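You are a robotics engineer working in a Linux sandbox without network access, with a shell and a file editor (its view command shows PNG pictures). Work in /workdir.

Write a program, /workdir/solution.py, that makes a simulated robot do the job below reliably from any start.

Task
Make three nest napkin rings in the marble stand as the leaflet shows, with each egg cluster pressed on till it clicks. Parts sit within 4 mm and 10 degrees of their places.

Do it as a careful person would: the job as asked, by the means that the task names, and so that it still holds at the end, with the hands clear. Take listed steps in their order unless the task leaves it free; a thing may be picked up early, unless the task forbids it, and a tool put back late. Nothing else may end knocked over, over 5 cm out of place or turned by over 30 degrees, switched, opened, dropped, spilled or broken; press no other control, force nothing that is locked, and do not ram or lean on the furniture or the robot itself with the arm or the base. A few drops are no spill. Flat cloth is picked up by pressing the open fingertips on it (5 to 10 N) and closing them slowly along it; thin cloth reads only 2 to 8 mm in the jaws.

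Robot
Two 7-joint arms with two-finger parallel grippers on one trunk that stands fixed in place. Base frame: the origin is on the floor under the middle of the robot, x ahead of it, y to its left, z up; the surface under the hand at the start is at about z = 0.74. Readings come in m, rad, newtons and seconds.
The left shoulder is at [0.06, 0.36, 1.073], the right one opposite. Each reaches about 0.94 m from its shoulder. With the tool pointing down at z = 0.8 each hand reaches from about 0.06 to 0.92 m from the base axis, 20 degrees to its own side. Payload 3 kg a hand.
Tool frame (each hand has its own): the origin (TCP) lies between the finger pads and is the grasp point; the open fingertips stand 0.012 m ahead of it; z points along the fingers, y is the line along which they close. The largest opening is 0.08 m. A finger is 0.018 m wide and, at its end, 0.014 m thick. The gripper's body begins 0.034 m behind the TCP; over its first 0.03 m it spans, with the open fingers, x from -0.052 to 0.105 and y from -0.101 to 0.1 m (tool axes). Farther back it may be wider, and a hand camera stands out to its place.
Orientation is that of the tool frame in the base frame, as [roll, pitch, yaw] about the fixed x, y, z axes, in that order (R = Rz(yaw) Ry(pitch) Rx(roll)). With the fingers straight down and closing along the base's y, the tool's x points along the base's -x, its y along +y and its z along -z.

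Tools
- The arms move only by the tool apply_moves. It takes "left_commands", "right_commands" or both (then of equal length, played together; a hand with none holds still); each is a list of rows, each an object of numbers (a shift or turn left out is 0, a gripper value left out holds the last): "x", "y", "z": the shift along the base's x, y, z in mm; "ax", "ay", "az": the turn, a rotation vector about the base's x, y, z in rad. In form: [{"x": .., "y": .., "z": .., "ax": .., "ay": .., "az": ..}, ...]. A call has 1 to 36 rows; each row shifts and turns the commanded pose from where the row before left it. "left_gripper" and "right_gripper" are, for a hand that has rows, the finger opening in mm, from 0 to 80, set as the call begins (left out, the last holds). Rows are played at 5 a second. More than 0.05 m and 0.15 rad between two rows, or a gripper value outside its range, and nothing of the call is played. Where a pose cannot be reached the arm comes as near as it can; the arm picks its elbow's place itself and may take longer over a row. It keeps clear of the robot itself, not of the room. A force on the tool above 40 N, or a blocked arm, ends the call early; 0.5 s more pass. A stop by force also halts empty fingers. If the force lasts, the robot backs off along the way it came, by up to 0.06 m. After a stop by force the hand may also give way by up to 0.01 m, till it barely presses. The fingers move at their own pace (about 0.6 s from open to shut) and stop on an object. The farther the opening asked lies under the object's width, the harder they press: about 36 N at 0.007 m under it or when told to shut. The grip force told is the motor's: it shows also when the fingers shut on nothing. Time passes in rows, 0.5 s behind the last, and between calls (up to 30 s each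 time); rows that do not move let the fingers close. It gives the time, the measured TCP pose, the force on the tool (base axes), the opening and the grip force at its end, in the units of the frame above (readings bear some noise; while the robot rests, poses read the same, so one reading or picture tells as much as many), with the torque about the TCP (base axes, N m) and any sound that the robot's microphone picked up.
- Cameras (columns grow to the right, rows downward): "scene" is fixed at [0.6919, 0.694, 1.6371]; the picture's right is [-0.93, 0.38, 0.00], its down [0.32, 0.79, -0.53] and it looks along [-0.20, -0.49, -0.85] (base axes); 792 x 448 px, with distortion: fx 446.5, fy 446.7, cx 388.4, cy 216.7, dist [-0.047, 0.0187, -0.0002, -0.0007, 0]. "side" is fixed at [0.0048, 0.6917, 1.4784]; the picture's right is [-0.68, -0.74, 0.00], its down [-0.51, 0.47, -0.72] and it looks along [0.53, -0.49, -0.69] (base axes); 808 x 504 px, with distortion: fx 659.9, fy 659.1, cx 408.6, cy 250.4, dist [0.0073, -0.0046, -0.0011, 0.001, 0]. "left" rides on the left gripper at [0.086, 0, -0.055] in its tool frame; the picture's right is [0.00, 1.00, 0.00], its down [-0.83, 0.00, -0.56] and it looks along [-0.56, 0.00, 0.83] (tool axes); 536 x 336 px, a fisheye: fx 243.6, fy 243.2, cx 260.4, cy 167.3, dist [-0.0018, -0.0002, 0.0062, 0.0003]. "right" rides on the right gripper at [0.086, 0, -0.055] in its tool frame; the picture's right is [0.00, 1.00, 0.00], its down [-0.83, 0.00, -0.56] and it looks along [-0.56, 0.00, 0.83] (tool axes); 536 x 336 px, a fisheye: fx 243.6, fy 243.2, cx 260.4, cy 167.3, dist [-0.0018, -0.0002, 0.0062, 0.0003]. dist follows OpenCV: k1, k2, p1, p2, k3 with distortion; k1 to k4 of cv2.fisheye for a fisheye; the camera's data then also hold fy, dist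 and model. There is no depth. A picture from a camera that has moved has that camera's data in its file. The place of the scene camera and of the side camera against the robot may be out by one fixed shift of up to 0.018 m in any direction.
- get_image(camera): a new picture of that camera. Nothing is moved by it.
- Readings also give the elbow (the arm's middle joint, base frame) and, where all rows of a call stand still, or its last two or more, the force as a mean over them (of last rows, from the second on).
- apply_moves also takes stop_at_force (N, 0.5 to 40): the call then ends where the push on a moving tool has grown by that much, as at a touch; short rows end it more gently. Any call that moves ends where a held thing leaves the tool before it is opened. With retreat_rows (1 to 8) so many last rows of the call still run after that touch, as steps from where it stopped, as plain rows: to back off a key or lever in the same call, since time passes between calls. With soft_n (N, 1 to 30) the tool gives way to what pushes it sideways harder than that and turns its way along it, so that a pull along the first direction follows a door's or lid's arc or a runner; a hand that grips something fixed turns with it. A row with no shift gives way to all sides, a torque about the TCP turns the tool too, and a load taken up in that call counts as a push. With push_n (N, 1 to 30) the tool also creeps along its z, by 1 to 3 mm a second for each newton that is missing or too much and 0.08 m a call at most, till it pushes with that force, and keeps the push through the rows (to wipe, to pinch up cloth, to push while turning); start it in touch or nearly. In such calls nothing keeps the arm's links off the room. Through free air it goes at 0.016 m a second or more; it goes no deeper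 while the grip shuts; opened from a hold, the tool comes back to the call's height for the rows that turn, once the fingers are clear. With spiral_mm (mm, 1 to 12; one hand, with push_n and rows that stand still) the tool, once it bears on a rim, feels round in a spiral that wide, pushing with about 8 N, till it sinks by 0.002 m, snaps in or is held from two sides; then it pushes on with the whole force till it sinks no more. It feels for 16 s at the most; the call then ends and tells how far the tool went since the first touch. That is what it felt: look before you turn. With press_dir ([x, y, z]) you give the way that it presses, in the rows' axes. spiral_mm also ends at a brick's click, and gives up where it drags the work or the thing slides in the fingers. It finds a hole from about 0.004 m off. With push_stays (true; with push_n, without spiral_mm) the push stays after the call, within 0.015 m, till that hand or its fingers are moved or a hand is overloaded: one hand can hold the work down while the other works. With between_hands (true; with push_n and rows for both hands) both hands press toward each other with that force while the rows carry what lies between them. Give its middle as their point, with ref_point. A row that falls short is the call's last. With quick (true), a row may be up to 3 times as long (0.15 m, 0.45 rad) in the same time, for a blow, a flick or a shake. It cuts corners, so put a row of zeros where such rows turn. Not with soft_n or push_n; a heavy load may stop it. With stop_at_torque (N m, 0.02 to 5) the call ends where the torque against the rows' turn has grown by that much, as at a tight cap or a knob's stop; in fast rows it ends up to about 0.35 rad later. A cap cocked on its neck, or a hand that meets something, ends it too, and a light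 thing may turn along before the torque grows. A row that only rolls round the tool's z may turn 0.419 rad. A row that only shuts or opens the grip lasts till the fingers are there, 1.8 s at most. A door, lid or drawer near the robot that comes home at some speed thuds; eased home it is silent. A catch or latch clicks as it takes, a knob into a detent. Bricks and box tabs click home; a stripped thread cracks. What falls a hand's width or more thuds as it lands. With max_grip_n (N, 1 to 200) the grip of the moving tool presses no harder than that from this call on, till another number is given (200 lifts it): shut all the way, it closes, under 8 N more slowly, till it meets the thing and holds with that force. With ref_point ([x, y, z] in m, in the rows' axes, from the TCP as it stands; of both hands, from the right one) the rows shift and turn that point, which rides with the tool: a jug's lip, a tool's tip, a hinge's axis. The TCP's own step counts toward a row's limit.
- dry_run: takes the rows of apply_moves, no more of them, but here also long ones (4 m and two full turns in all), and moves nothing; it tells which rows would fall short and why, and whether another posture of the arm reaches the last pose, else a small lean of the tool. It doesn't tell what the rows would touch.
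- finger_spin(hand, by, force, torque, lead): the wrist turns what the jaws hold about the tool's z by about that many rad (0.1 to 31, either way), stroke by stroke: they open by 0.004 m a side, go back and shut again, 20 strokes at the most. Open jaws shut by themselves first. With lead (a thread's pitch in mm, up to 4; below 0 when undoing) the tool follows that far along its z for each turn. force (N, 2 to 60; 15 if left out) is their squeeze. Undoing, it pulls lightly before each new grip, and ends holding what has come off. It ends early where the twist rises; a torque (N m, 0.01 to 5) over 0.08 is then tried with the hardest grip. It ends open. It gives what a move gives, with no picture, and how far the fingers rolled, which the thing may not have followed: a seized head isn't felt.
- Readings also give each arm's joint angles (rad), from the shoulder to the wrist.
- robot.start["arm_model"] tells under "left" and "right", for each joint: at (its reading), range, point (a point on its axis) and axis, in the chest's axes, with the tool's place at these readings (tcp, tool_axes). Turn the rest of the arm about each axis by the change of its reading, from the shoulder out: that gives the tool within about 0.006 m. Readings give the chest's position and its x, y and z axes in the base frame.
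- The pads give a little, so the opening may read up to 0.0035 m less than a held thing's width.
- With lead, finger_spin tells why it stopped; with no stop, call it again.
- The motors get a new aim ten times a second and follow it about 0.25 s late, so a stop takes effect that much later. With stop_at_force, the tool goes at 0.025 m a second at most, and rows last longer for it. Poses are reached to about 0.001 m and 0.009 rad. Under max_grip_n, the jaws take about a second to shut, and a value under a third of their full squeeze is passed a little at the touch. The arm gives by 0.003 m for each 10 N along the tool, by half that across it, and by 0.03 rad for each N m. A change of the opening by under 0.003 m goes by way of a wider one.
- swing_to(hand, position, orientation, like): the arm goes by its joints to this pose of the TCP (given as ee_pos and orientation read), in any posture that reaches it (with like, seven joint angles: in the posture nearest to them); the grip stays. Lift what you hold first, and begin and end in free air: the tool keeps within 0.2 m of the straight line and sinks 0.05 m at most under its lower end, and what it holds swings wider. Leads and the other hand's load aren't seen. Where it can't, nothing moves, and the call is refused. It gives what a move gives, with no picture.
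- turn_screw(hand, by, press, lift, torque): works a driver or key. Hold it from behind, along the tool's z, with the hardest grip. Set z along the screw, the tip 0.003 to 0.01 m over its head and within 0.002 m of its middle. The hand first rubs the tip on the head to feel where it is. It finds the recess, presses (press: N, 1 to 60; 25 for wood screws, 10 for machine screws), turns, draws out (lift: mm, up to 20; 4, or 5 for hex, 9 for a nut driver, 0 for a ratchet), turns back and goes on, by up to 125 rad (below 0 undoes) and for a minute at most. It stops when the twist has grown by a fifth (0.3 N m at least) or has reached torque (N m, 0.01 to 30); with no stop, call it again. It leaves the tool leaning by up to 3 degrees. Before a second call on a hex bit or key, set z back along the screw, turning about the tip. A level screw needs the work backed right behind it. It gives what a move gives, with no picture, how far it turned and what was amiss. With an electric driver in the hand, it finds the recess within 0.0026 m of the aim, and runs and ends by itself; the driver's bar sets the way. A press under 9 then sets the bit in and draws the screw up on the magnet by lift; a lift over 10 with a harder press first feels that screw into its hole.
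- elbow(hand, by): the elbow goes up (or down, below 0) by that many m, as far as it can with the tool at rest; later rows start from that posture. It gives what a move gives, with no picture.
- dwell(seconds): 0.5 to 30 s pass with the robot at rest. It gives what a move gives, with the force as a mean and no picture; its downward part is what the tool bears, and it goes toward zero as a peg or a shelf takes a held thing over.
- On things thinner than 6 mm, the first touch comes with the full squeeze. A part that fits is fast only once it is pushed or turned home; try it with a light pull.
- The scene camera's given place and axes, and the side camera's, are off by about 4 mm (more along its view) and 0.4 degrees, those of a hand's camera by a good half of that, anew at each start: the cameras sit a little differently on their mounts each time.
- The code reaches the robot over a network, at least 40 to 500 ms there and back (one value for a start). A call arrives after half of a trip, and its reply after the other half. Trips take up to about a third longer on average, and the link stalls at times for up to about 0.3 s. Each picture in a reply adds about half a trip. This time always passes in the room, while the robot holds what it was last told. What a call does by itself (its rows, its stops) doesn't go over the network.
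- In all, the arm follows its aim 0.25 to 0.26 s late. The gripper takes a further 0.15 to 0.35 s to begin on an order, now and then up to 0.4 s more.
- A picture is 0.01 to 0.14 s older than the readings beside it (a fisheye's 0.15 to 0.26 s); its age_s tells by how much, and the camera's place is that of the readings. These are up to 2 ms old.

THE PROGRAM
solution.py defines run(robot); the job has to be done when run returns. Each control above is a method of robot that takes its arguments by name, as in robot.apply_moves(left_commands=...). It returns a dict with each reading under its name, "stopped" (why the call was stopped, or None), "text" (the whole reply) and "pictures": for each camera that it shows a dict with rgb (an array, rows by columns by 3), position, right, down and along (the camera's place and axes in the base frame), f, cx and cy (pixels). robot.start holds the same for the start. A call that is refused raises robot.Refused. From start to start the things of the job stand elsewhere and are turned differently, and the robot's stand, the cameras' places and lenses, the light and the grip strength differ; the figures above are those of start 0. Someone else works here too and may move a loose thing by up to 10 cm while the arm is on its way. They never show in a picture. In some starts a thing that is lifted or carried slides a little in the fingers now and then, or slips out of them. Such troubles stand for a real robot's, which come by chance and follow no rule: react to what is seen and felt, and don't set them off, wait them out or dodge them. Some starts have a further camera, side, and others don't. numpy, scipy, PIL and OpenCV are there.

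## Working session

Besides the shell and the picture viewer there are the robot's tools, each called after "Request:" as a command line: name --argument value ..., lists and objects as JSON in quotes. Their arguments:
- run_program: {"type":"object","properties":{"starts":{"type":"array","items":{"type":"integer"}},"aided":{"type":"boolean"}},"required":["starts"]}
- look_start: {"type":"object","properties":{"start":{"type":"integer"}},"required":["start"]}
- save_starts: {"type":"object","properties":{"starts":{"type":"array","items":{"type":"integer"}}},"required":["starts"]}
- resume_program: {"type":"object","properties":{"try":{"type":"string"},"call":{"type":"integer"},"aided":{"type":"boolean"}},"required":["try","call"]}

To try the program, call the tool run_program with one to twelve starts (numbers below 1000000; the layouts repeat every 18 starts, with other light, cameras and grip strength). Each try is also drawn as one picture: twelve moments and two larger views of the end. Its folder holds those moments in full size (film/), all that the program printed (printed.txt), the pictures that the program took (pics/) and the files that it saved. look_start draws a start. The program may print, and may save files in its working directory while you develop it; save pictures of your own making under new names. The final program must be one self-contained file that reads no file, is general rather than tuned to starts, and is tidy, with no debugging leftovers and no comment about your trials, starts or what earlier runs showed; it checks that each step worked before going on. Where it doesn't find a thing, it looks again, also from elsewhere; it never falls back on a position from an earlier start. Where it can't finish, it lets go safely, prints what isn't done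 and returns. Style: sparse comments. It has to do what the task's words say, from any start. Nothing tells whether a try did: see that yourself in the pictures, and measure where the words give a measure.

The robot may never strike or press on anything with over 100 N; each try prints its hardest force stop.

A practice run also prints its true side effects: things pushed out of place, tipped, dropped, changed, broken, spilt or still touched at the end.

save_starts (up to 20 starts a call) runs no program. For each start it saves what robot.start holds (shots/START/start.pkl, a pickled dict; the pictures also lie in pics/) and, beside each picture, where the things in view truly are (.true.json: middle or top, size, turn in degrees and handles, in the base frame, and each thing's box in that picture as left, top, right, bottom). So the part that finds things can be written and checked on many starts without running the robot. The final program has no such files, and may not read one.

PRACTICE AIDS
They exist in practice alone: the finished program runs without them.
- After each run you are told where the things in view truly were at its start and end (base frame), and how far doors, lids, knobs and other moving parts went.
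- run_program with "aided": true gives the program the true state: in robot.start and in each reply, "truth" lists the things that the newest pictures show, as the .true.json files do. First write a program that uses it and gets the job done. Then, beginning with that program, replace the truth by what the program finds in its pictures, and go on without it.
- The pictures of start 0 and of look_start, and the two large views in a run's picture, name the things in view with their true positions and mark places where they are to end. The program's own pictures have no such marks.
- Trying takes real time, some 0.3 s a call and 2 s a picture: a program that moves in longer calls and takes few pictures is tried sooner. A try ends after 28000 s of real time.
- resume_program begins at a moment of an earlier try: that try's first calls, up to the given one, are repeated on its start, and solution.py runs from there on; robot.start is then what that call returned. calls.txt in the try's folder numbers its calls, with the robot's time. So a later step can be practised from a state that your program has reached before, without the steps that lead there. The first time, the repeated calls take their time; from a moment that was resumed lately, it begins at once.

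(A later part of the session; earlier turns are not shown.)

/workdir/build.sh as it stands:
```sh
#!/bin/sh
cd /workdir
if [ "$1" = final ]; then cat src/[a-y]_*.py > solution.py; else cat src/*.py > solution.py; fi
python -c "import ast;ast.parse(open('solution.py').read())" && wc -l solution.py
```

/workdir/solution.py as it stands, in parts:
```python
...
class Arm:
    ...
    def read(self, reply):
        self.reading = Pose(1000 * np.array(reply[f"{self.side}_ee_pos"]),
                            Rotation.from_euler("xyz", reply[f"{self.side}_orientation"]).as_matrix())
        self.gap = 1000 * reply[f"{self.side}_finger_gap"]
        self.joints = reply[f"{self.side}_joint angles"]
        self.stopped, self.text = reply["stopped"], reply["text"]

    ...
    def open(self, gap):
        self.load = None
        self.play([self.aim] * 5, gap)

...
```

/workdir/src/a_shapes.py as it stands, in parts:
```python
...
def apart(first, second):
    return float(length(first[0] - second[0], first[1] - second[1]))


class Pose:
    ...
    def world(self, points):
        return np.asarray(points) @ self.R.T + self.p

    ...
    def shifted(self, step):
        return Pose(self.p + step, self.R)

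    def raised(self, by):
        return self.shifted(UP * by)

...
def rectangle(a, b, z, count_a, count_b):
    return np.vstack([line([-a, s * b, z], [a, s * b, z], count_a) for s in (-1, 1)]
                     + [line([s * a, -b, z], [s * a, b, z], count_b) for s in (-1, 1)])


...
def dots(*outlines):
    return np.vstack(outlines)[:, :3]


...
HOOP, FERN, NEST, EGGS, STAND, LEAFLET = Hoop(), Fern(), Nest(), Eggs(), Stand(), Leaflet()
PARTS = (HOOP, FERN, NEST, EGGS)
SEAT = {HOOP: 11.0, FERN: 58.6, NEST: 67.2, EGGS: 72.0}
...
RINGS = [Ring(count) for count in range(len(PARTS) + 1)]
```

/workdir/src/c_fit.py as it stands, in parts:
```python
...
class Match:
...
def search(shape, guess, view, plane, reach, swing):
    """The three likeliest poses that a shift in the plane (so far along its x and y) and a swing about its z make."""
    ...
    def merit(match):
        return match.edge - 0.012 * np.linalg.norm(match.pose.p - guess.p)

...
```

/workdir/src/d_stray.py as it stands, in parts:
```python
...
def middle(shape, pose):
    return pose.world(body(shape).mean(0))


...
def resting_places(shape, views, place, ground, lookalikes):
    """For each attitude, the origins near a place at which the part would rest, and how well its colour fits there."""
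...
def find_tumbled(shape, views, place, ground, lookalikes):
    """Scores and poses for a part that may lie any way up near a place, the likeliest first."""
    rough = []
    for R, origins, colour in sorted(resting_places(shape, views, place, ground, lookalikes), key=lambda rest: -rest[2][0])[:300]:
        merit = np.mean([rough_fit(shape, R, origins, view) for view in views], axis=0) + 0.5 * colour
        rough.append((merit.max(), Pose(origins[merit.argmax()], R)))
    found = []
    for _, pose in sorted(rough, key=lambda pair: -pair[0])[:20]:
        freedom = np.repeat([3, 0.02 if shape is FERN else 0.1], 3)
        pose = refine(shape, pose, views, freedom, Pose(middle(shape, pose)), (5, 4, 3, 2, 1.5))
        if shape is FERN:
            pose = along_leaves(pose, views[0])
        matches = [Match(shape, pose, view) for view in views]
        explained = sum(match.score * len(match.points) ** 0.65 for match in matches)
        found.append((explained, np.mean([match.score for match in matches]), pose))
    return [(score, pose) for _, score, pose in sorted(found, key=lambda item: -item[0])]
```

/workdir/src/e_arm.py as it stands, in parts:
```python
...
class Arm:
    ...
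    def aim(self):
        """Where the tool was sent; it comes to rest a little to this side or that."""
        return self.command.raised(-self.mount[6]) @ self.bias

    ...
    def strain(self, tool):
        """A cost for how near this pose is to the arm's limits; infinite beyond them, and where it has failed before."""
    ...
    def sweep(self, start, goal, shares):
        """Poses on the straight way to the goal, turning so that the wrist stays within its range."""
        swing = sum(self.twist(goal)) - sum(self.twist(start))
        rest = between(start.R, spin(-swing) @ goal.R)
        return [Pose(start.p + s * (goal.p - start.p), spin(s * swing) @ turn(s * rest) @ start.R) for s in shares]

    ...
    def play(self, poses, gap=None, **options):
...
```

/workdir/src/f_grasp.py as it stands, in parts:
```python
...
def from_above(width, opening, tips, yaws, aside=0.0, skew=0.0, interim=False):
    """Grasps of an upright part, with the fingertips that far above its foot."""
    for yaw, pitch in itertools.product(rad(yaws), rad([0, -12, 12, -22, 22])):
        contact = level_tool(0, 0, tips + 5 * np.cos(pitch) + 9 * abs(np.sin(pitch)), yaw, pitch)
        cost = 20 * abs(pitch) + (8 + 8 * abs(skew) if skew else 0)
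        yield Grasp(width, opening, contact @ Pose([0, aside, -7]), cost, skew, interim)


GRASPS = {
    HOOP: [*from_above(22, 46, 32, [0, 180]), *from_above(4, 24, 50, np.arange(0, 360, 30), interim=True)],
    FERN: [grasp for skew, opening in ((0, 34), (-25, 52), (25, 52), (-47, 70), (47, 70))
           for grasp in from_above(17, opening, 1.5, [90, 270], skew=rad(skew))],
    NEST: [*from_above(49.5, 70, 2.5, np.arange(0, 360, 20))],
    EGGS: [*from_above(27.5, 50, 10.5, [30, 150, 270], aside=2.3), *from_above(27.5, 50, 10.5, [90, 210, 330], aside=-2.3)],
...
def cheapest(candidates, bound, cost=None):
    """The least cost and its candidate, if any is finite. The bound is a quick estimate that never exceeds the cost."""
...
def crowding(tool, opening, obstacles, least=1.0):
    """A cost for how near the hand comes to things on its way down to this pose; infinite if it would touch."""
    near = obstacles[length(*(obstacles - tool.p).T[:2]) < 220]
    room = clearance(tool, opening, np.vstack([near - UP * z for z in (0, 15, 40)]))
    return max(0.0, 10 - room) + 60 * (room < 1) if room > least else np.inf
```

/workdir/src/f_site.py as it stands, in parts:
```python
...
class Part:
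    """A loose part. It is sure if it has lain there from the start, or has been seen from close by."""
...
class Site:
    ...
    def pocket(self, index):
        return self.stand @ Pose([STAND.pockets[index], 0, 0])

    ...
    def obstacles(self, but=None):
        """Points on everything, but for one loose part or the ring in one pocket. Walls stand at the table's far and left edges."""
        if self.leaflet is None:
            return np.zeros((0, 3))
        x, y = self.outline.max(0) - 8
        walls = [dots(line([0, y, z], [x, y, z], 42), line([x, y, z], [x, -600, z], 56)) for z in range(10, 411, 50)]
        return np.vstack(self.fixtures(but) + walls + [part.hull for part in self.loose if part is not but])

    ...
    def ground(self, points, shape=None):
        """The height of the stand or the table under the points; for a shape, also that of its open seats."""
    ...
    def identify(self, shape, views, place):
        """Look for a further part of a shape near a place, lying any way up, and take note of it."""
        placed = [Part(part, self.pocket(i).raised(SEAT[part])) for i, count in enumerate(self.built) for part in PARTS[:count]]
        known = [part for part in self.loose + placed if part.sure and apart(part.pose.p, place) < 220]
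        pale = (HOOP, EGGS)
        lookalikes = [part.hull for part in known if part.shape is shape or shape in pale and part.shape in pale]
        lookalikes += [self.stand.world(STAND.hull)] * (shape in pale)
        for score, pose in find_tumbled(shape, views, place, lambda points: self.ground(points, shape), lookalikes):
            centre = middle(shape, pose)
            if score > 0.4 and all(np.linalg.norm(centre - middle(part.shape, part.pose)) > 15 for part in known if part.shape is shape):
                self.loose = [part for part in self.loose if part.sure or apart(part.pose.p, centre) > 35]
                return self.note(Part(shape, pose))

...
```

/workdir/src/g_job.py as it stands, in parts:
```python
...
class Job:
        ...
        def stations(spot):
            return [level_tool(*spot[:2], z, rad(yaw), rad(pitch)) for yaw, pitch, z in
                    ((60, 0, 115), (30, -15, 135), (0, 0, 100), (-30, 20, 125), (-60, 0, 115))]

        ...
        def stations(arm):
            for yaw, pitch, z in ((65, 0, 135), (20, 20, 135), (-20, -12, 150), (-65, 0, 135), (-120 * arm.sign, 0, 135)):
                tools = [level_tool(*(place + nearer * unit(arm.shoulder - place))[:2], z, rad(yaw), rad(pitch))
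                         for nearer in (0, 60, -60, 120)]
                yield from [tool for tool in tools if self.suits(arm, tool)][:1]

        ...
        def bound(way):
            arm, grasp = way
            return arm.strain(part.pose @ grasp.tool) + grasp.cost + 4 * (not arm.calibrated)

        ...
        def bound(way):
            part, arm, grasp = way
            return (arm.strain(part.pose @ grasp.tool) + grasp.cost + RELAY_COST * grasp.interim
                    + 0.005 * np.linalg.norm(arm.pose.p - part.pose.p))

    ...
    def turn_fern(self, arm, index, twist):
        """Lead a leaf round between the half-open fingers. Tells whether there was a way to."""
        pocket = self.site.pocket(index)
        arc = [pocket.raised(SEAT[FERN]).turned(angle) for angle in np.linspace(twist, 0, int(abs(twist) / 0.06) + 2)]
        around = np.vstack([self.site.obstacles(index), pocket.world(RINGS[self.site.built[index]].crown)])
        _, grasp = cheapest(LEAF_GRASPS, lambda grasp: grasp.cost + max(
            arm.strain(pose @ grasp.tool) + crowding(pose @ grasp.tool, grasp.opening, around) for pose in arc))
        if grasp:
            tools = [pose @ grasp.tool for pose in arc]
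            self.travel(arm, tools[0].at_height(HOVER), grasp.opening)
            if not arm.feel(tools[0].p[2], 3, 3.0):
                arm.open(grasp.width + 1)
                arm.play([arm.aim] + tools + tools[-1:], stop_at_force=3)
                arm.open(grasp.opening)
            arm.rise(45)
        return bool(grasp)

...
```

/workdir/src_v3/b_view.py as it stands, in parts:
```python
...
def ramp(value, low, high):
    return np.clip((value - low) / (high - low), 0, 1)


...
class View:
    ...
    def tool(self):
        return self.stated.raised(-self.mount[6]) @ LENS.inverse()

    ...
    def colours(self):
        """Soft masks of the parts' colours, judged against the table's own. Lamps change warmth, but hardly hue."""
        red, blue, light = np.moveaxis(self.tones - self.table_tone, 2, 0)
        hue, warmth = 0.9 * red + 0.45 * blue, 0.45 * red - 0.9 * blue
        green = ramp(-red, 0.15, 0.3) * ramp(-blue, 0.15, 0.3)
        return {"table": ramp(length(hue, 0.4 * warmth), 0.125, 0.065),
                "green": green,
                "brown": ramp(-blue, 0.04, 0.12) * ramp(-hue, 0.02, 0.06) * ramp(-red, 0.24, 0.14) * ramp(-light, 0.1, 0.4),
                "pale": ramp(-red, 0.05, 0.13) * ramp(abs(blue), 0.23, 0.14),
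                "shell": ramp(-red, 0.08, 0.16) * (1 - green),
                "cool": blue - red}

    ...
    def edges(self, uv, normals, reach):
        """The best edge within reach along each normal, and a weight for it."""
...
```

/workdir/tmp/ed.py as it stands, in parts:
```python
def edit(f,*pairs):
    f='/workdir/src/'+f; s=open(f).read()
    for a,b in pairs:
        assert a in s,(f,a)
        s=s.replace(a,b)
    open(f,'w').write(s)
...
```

View /workdir/runs/029_start74/film.png

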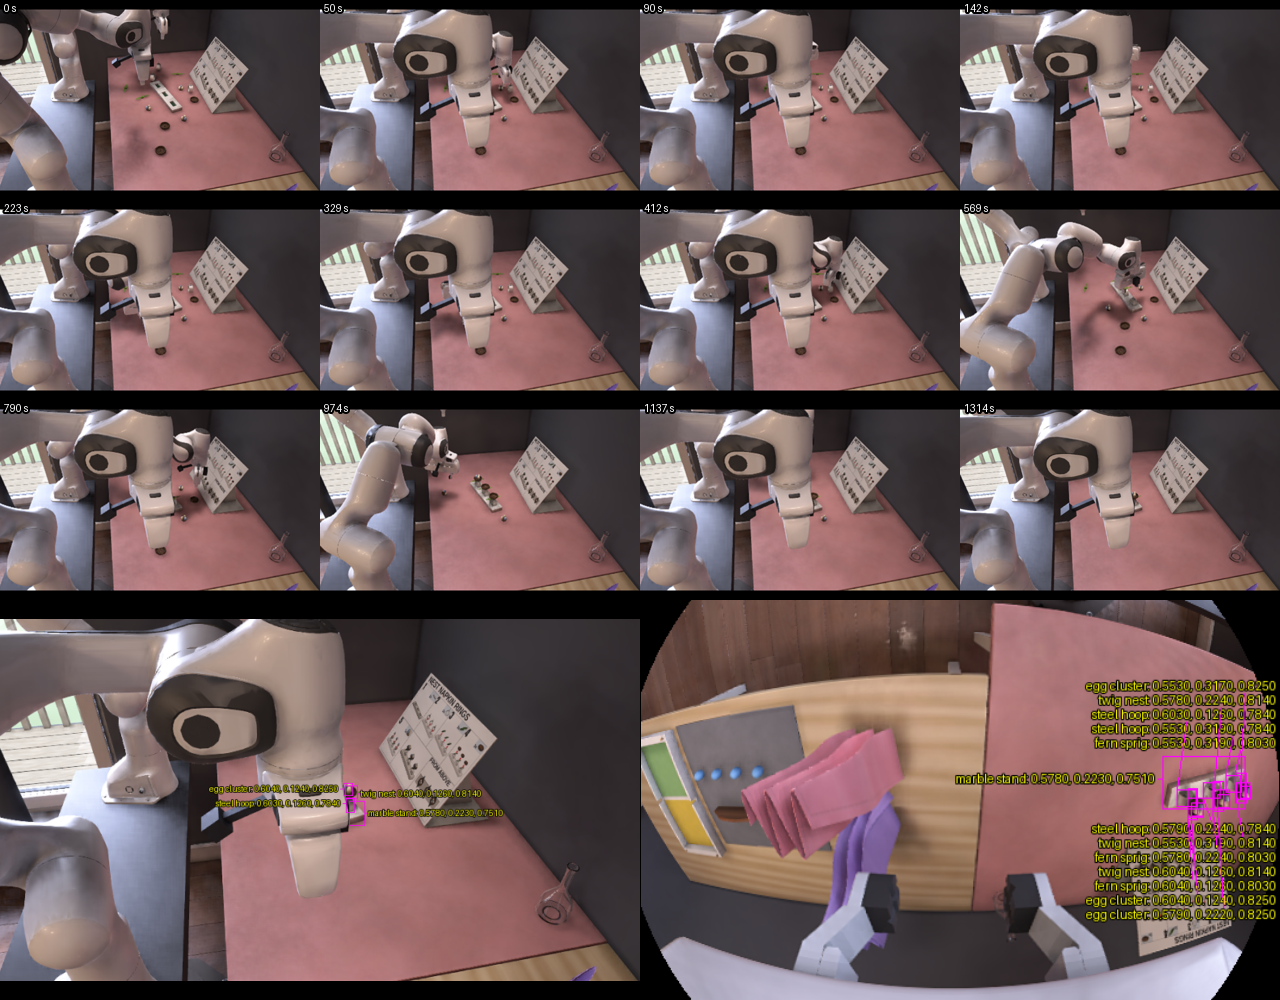

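```bash
cd /workdir; pip list 2>/dev/null | grep -i -E "flake|lint|vulture|ruff|pycode"; ./build.sh final; python - <<'E'
import ast,re,collections
src=open('/workdir/solution.py').read()
t=ast.parse(src)
names=collections.Counter(re.findall(r'[A-Za-z_][A-Za-z_0-9]*',src))
defs=set()
for n in ast.walk(t):
    if isinstance(n,(ast.FunctionDef,ast.ClassDef)): defs.add(n.name)
    if isinstance(n,ast.Name) and isinstance(n.ctx,ast.Store): defs.add(n.id)
    if isinstance(n,ast.Attribute) and isinstance(n.ctx,ast.Store): defs.add(n.attr)
    if isinstance(n,ast.arg): defs.add(n.arg)
    if isinstance(n,ast.alias): defs.add(n.asname or n.name)
print([d for d in defs if names[d]<2])
# unused locals/args
for f in ast.walk(t):
    if isinstance(f,ast.FunctionDef):
        st={n.id for n in ast.walk(f) if isinstance(n,ast.Name) and isinstance(n.ctx,ast.Store)}|{a.arg for a in f.args.args}
        ld={n.id for n in ast.walk(f) if isinstance(n,ast.Name) and isinstance(n.ctx,ast.Load)}
        u=st-ld-{'_','self'}
        if u: print(f.name,u)
# attributes stored never loaded
st={n.attr for n in ast.walk(t) if isinstance(n,ast.Attribute) and isinstance(n.ctx,ast.Store)}
ld={n.attr for n in ast.walk(t) if isinstance(n,ast.Attribute) and isinstance(n.ctx,ast.Load)}
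print(st-ld)
print(max(len(l) for l in src.split('\n')), sum(len(l)>125 for l in src.split('\n')))
E
grep -n "#" solution.py; grep -n -i -E "truth|start [0-9]|trial|debug|open\(['\"]" solution.py
```

```text
1838 solution.py
['__matmul__', 'run']
outline {'eye'}
outline {'eye'}
outline {'eye'}
inside {'y', 'z'}
peaks {'score'}
set()
137 13
90:# Shapes. Outlines are rows of point and tangent, with the origin under the middle of the thing.
320:# Pictures.
481:# Fitting shapes to pictures.
498:        if shape is HOOP:  # Steel can take on the table's colour.
666:# Finding things on the table.
779:# Finding parts that have tumbled.
864:# The arms.
1097:# Grasps.
1137:# Poses of the shut fingers pressing on a part's middle.
1142:# For tumbled parts: the middle, direction and width of each pinch.
1152:# The axes with which a part can be stood on the table, how far from upright it still settles so, and a cost.
1160:# Directions, in the tool's frame, that may point up.
1229:# What is known of the table.
1411:# The job.
```

```bash
cd /workdir; awk 'length>120 {print FILENAME":"FNR": "length": "$0}' src/[a-y]_*.py; cat tmp/ed.py
```

```text
src/a_shapes.py:295: 127:             return np.vstack([STAND.rim, rectangle(22.4, 11.45, STAND.floor, 16, 9), rectangle(48, 31.5, STAND.height, 14, 0)])
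src/a_shapes.py:308: 130:         self.members += [(part, np.array([x, 0, SEAT[part]])) for x, count in zip(STAND.pockets, built) for part in PARTS[:count]]
src/b_view.py:115: 124:                 "brown": ramp(-blue, 0.04, 0.12) * ramp(-hue, 0.02, 0.06) * ramp(-red, 0.24, 0.14) * ramp(-light, 0.1, 0.4),
src/c_fit.py:159: 123:     slid = max(map(match_from, search(shape, guess.raised(-3.5), view, pads, (1.6, 6.0), 0.25)), key=merit, default=steady)
src/d_find.py:111: 129:         if match.score > 0.27 and not (on_stand or on_leaflet) and all(apart(match.pose.p, other.pose.p) > 28 for other in kept):
src/d_stray.py:73: 130:     for R, origins, colour in sorted(resting_places(shape, views, place, ground, lookalikes), key=lambda rest: -rest[2][0])[:300]:
src/e_arm.py:100: 121:         """A cost for how near this pose is to the arm's limits; infinite beyond them, and where it has failed before."""
src/e_arm.py:187: 132:             self.read(self.robot.swing_to(hand=self.side, position=position, orientation=[np.pi, 0, np.pi], like=self.usual_joints))
src/e_arm.py:208: 126:         """Go by way of these poses, clear of the obstacles. An empty hand keeps high; a load goes up only where it has to."""
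src/f_grasp.py:13: 127:         self.width, self.opening, self.closed, self.cost, self.interim, self.rest = width, opening, closed, cost, interim, rest
src/f_grasp.py:37: 124:     EGGS: [*from_above(27.5, 50, 10.5, [30, 150, 270], aside=2.3), *from_above(27.5, 50, 10.5, [90, 210, 330], aside=-2.3)],
src/f_grasp.py:121: 125:     for estimate, candidate in sorted(((bound(candidate), candidate) for candidate in candidates), key=lambda pair: pair[0]):
src/f_site.py:53: 132:         """Points on everything, but for one loose part or the ring in one pocket. Walls stand at the table's far and left edges."""
src/f_site.py:66: 130:         return self.stand.world(dots(*(rectangle(150 + wide, 32 + wide, RINGS[max(self.built)].top, 20, 8) for wide in (20, 60))))
src/f_site.py:88: 133:             unmoved = any(part.shape is match.shape and not part.tumbled and apart(part.pose.p, match.pose.p) < 12 for part in known)
src/f_site.py:112: 128:         placed = [Part(part, self.pocket(i).raised(SEAT[part])) for i, count in enumerate(self.built) for part in PARTS[:count]]
src/f_site.py:119: 137:             if score > 0.4 and all(np.linalg.norm(centre - middle(part.shape, part.pose)) > 15 for part in known if part.shape is shape):
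src/f_site.py:138: 122:         things = [(STAND, self.stand, 0.3, 0.4)] + [(part.shape, part.pose, 0.6, 0.8) for part in self.loose if part.sure]
src/g_job.py:98: 122:             for yaw, pitch, z in ((65, 0, 135), (20, 20, 135), (-20, -12, 150), (-65, 0, 135), (-120 * arm.sign, 0, 135)):
src/g_job.py:103: 124:         arm = max(self.arms, key=lambda arm: sum(1 - apart(tool.p, place) / 200 for tool in stations(arm)) + arm.calibrated)
src/g_job.py:122: 125:             if FERN in PARTS[:count] and all(apart(part.pose.p, self.site.pocket(index).p) > 35 for part in self.site.loose):
src/g_job.py:129: 123:         """If a tumbled or hemmed-in part can be pinched, put it down in the open, as nearly upright as the hand allows."""
src/g_job.py:165: 124:             return 10 * (np.pi - start.tilt) + sum(arm.strain(tool) + crowding(tool, 0, obstacles) for tool in (start, end))
src/g_job.py:177: 122:                 arm.play(arm.sweep(arm.aim, arm.aim.shifted(step), np.linspace(0, 1, 16)), push_n=4, press_dir=[0, 0, -1])
src/g_job.py:206: 129:         return cheapest([(part, arm, grasp) for part in parts for arm in self.arms for grasp in GRASPS[part.shape]], bound, cost)
src/g_job.py:324: 121:         """Feel the held part past the rim of its pocket or the tip of its post, and home. Eggs are home at the click."""
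def edit(f,*pairs):
    f='/workdir/src/'+f; s=open(f).read()
    for a,b in pairs:
        assert a in s,(f,a)
        s=s.replace(a,b)
    open(f,'w').write(s)
def span(f,a,b,new):
    f='/workdir/src/'+f; s=open(f).read(); i=s.index(a); j=s.index(b,i+1) if b else len(s); open(f,'w').write(s[:i]+new+s[j:])
```

```bash
cd /workdir; cp -r src src_v4; cd tmp; cat > e13.py <<'E'
from ed import *
edit('a_shapes.py',
 ("            return np.vstack([STAND.rim, rectangle(22.4, 11.45, STAND.floor, 16, 9), rectangle(48, 31.5, STAND.height, 14, 0)])",
  "            return np.vstack([STAND.rim, rectangle(22.4, 11.45, STAND.floor, 16, 9),\n                              rectangle(48, 31.5, STAND.height, 14, 0)])"),
 ("        self.members += [(part, np.array([x, 0, SEAT[part]])) for x, count in zip(STAND.pockets, built) for part in PARTS[:count]]",
  "        for x, count in zip(STAND.pockets, built):\n            self.members += [(part, np.array([x, 0, SEAT[part]])) for part in PARTS[:count]]"))
edit('b_view.py',
 ("""        green = ramp(-red, 0.15, 0.3) * ramp(-blue, 0.15, 0.3)
""","""        green = ramp(-red, 0.15, 0.3) * ramp(-blue, 0.15, 0.3)
        brown = ramp(-blue, 0.04, 0.12) * ramp(-hue, 0.02, 0.06) * ramp(-red, 0.24, 0.14) * ramp(-light, 0.1, 0.4)
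"""),
 ('''"brown": ramp(-blue, 0.04, 0.12) * ramp(-hue, 0.02, 0.06) * ramp(-red, 0.24, 0.14) * ramp(-light, 0.1, 0.4),''','"brown": brown,'))
edit('c_fit.py',
 ("    slid = max(map(match_from, search(shape, guess.raised(-3.5), view, pads, (1.6, 6.0), 0.25)), key=merit, default=steady)",
  "    starts = search(shape, guess.raised(-3.5), view, pads, (1.6, 6.0), 0.25)\n    slid = max(map(match_from, starts), key=merit, default=steady)"))
edit('d_find.py',
 ("        if match.score > 0.27 and not (on_stand or on_leaflet) and all(apart(match.pose.p, other.pose.p) > 28 for other in kept):",
  "        taken = any(apart(match.pose.p, other.pose.p) <= 28 for other in kept)\n        if match.score > 0.27 and not (on_stand or on_leaflet or taken):"))
edit('d_stray.py',
 ("""    rough = []
    for R, origins, colour in sorted(resting_places(shape, views, place, ground, lookalikes), key=lambda rest: -rest[2][0])[:300]:""",
  """    rests = sorted(resting_places(shape, views, place, ground, lookalikes), key=lambda rest: -rest[2][0])
    rough = []
    for R, origins, colour in rests[:300]:"""))
edit('e_arm.py',
 ("A cost for how near this pose is to the arm's limits; infinite beyond them, and where it has failed before.","A cost for how near a pose is to the arm's limits; infinite beyond them, and where it has failed."),
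 ("            self.read(self.robot.swing_to(hand=self.side, position=position, orientation=[np.pi, 0, np.pi], like=self.usual_joints))",
  "            self.read(self.robot.swing_to(hand=self.side, position=position, orientation=[np.pi, 0, np.pi],\n                                          like=self.usual_joints))"),
 ("Go by way of these poses, clear of the obstacles. An empty hand keeps high; a load goes up only where it has to.","Go by way of these poses, clear of the obstacles. An empty hand keeps high, a load as low as it can."))
edit('f_grasp.py',
 ("        self.width, self.opening, self.closed, self.cost, self.interim, self.rest = width, opening, closed, cost, interim, rest",
  "        self.width, self.opening, self.closed, self.cost = width, opening, closed, cost\n        self.interim, self.rest = interim, rest"),
 ("aside=2.3), *from_above(27.5","aside=2.3),\n           *from_above(27.5"),
 ("    for estimate, candidate in sorted(((bound(candidate), candidate) for candidate in candidates), key=lambda pair: pair[0]):",
  "    for estimate, candidate in sorted(((bound(each), each) for each in candidates), key=lambda pair: pair[0]):"))
edit('f_site.py',
 ("Points on everything, but for one loose part or the ring in one pocket. Walls stand at the table's far and left edges.","Points on the far and left walls and on all things, but for one loose part or the ring in one pocket."),
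 ("        return self.stand.world(dots(*(rectangle(150 + wide, 32 + wide, RINGS[max(self.built)].top, 20, 8) for wide in (20, 60))))",
  "        top = RINGS[max(self.built)].top\n        return self.stand.world(dots(*(rectangle(150 + wide, 32 + wide, top, 20, 8) for wide in (20, 60))))"),
 ("            unmoved = any(part.shape is match.shape and not part.tumbled and apart(part.pose.p, match.pose.p) < 12 for part in known)",
  "            unmoved = any(apart(part.pose.p, match.pose.p) < 12 for part in known\n                          if part.shape is match.shape and not part.tumbled)"),
 ("        placed = [Part(part, self.pocket(i).raised(SEAT[part])) for i, count in enumerate(self.built) for part in PARTS[:count]]",
  "        placed = [Part(part, self.pocket(i).raised(SEAT[part]))\n                  for i, count in enumerate(self.built) for part in PARTS[:count]]"),
 ("""        for score, pose in find_tumbled(shape, views, place, lambda points: self.ground(points, shape), lookalikes):""",
  """        twins = [middle(shape, part.pose) for part in known if part.shape is shape]
        for score, pose in find_tumbled(shape, views, place, lambda points: self.ground(points, shape), lookalikes):"""),
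 ("all(np.linalg.norm(centre - middle(part.shape, part.pose)) > 15 for part in known if part.shape is shape):","all(np.linalg.norm(centre - twin) > 15 for twin in twins):"),
 ("        things = [(STAND, self.stand, 0.3, 0.4)] + [(part.shape, part.pose, 0.6, 0.8) for part in self.loose if part.sure]\n        for shape, pose, shown, bare in things:",
  "        parts = [(part.shape, part.pose, 0.6, 0.8) for part in self.loose if part.sure]\n        for shape, pose, shown, bare in [(STAND, self.stand, 0.3, 0.4)] + parts:"))
edit('g_job.py',
 ("            for yaw, pitch, z in ((65, 0, 135), (20, 20, 135), (-20, -12, 150), (-65, 0, 135), (-120 * arm.sign, 0, 135)):",
  "            angles = (65, 0, 135), (20, 20, 135), (-20, -12, 150), (-65, 0, 135), (-120 * arm.sign, 0, 135)\n            for yaw, pitch, z in angles:"),
 ("        arm = max(self.arms, key=lambda arm: sum(1 - apart(tool.p, place) / 200 for tool in stations(arm)) + arm.calibrated)",
  "        def merit(arm):\n            return sum(1 - apart(tool.p, place) / 200 for tool in stations(arm)) + arm.calibrated\n\n        arm = max(self.arms, key=merit)"),
 ("            if FERN in PARTS[:count] and all(apart(part.pose.p, self.site.pocket(index).p) > 35 for part in self.site.loose):",
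  "            pocket = self.site.pocket(index)\n            if FERN in PARTS[:count] and all(apart(part.pose.p, pocket.p) > 35 for part in self.site.loose):"),
 ("If a tumbled or hemmed-in part can be pinched, put it down in the open, as nearly upright as the hand allows.","Put a tumbled or hemmed-in part down in the open, as nearly upright as the hand allows."),
 ("            return 10 * (np.pi - start.tilt) + sum(arm.strain(tool) + crowding(tool, 0, obstacles) for tool in (start, end))",
  "            ends = [arm.strain(tool) + crowding(tool, 0, obstacles) for tool in (start, end)]\n            return 10 * (np.pi - start.tilt) + sum(ends)"),
 ("                arm.play(arm.sweep(arm.aim, arm.aim.shifted(step), np.linspace(0, 1, 16)), push_n=4, press_dir=[0, 0, -1])",
  "                stroke = arm.sweep(arm.aim, arm.aim.shifted(step), np.linspace(0, 1, 16))\n                arm.play(stroke, push_n=4, press_dir=[0, 0, -1])"),
 ("        return cheapest([(part, arm, grasp) for part in parts for arm in self.arms for grasp in GRASPS[part.shape]], bound, cost)",
  "        ways = [(part, arm, grasp) for part in parts for arm in self.arms for grasp in GRASPS[part.shape]]\n        return cheapest(ways, bound, cost)"),
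 ("Feel the held part past the rim of its pocket or the tip of its post, and home. Eggs are home at the click.","Feel the held part past its pocket's rim or its post's tip, and home. Eggs are home at the click."))
E
python e13.py; cd ..; ./build.sh final; awk 'length>120 {print FNR": "length}' solution.py; python -c "import solution"; diff -r src src_v4 | grep -c '^[<>]'; cp solution.py final_v1.py
```

```text
1859 solution.py
75
```

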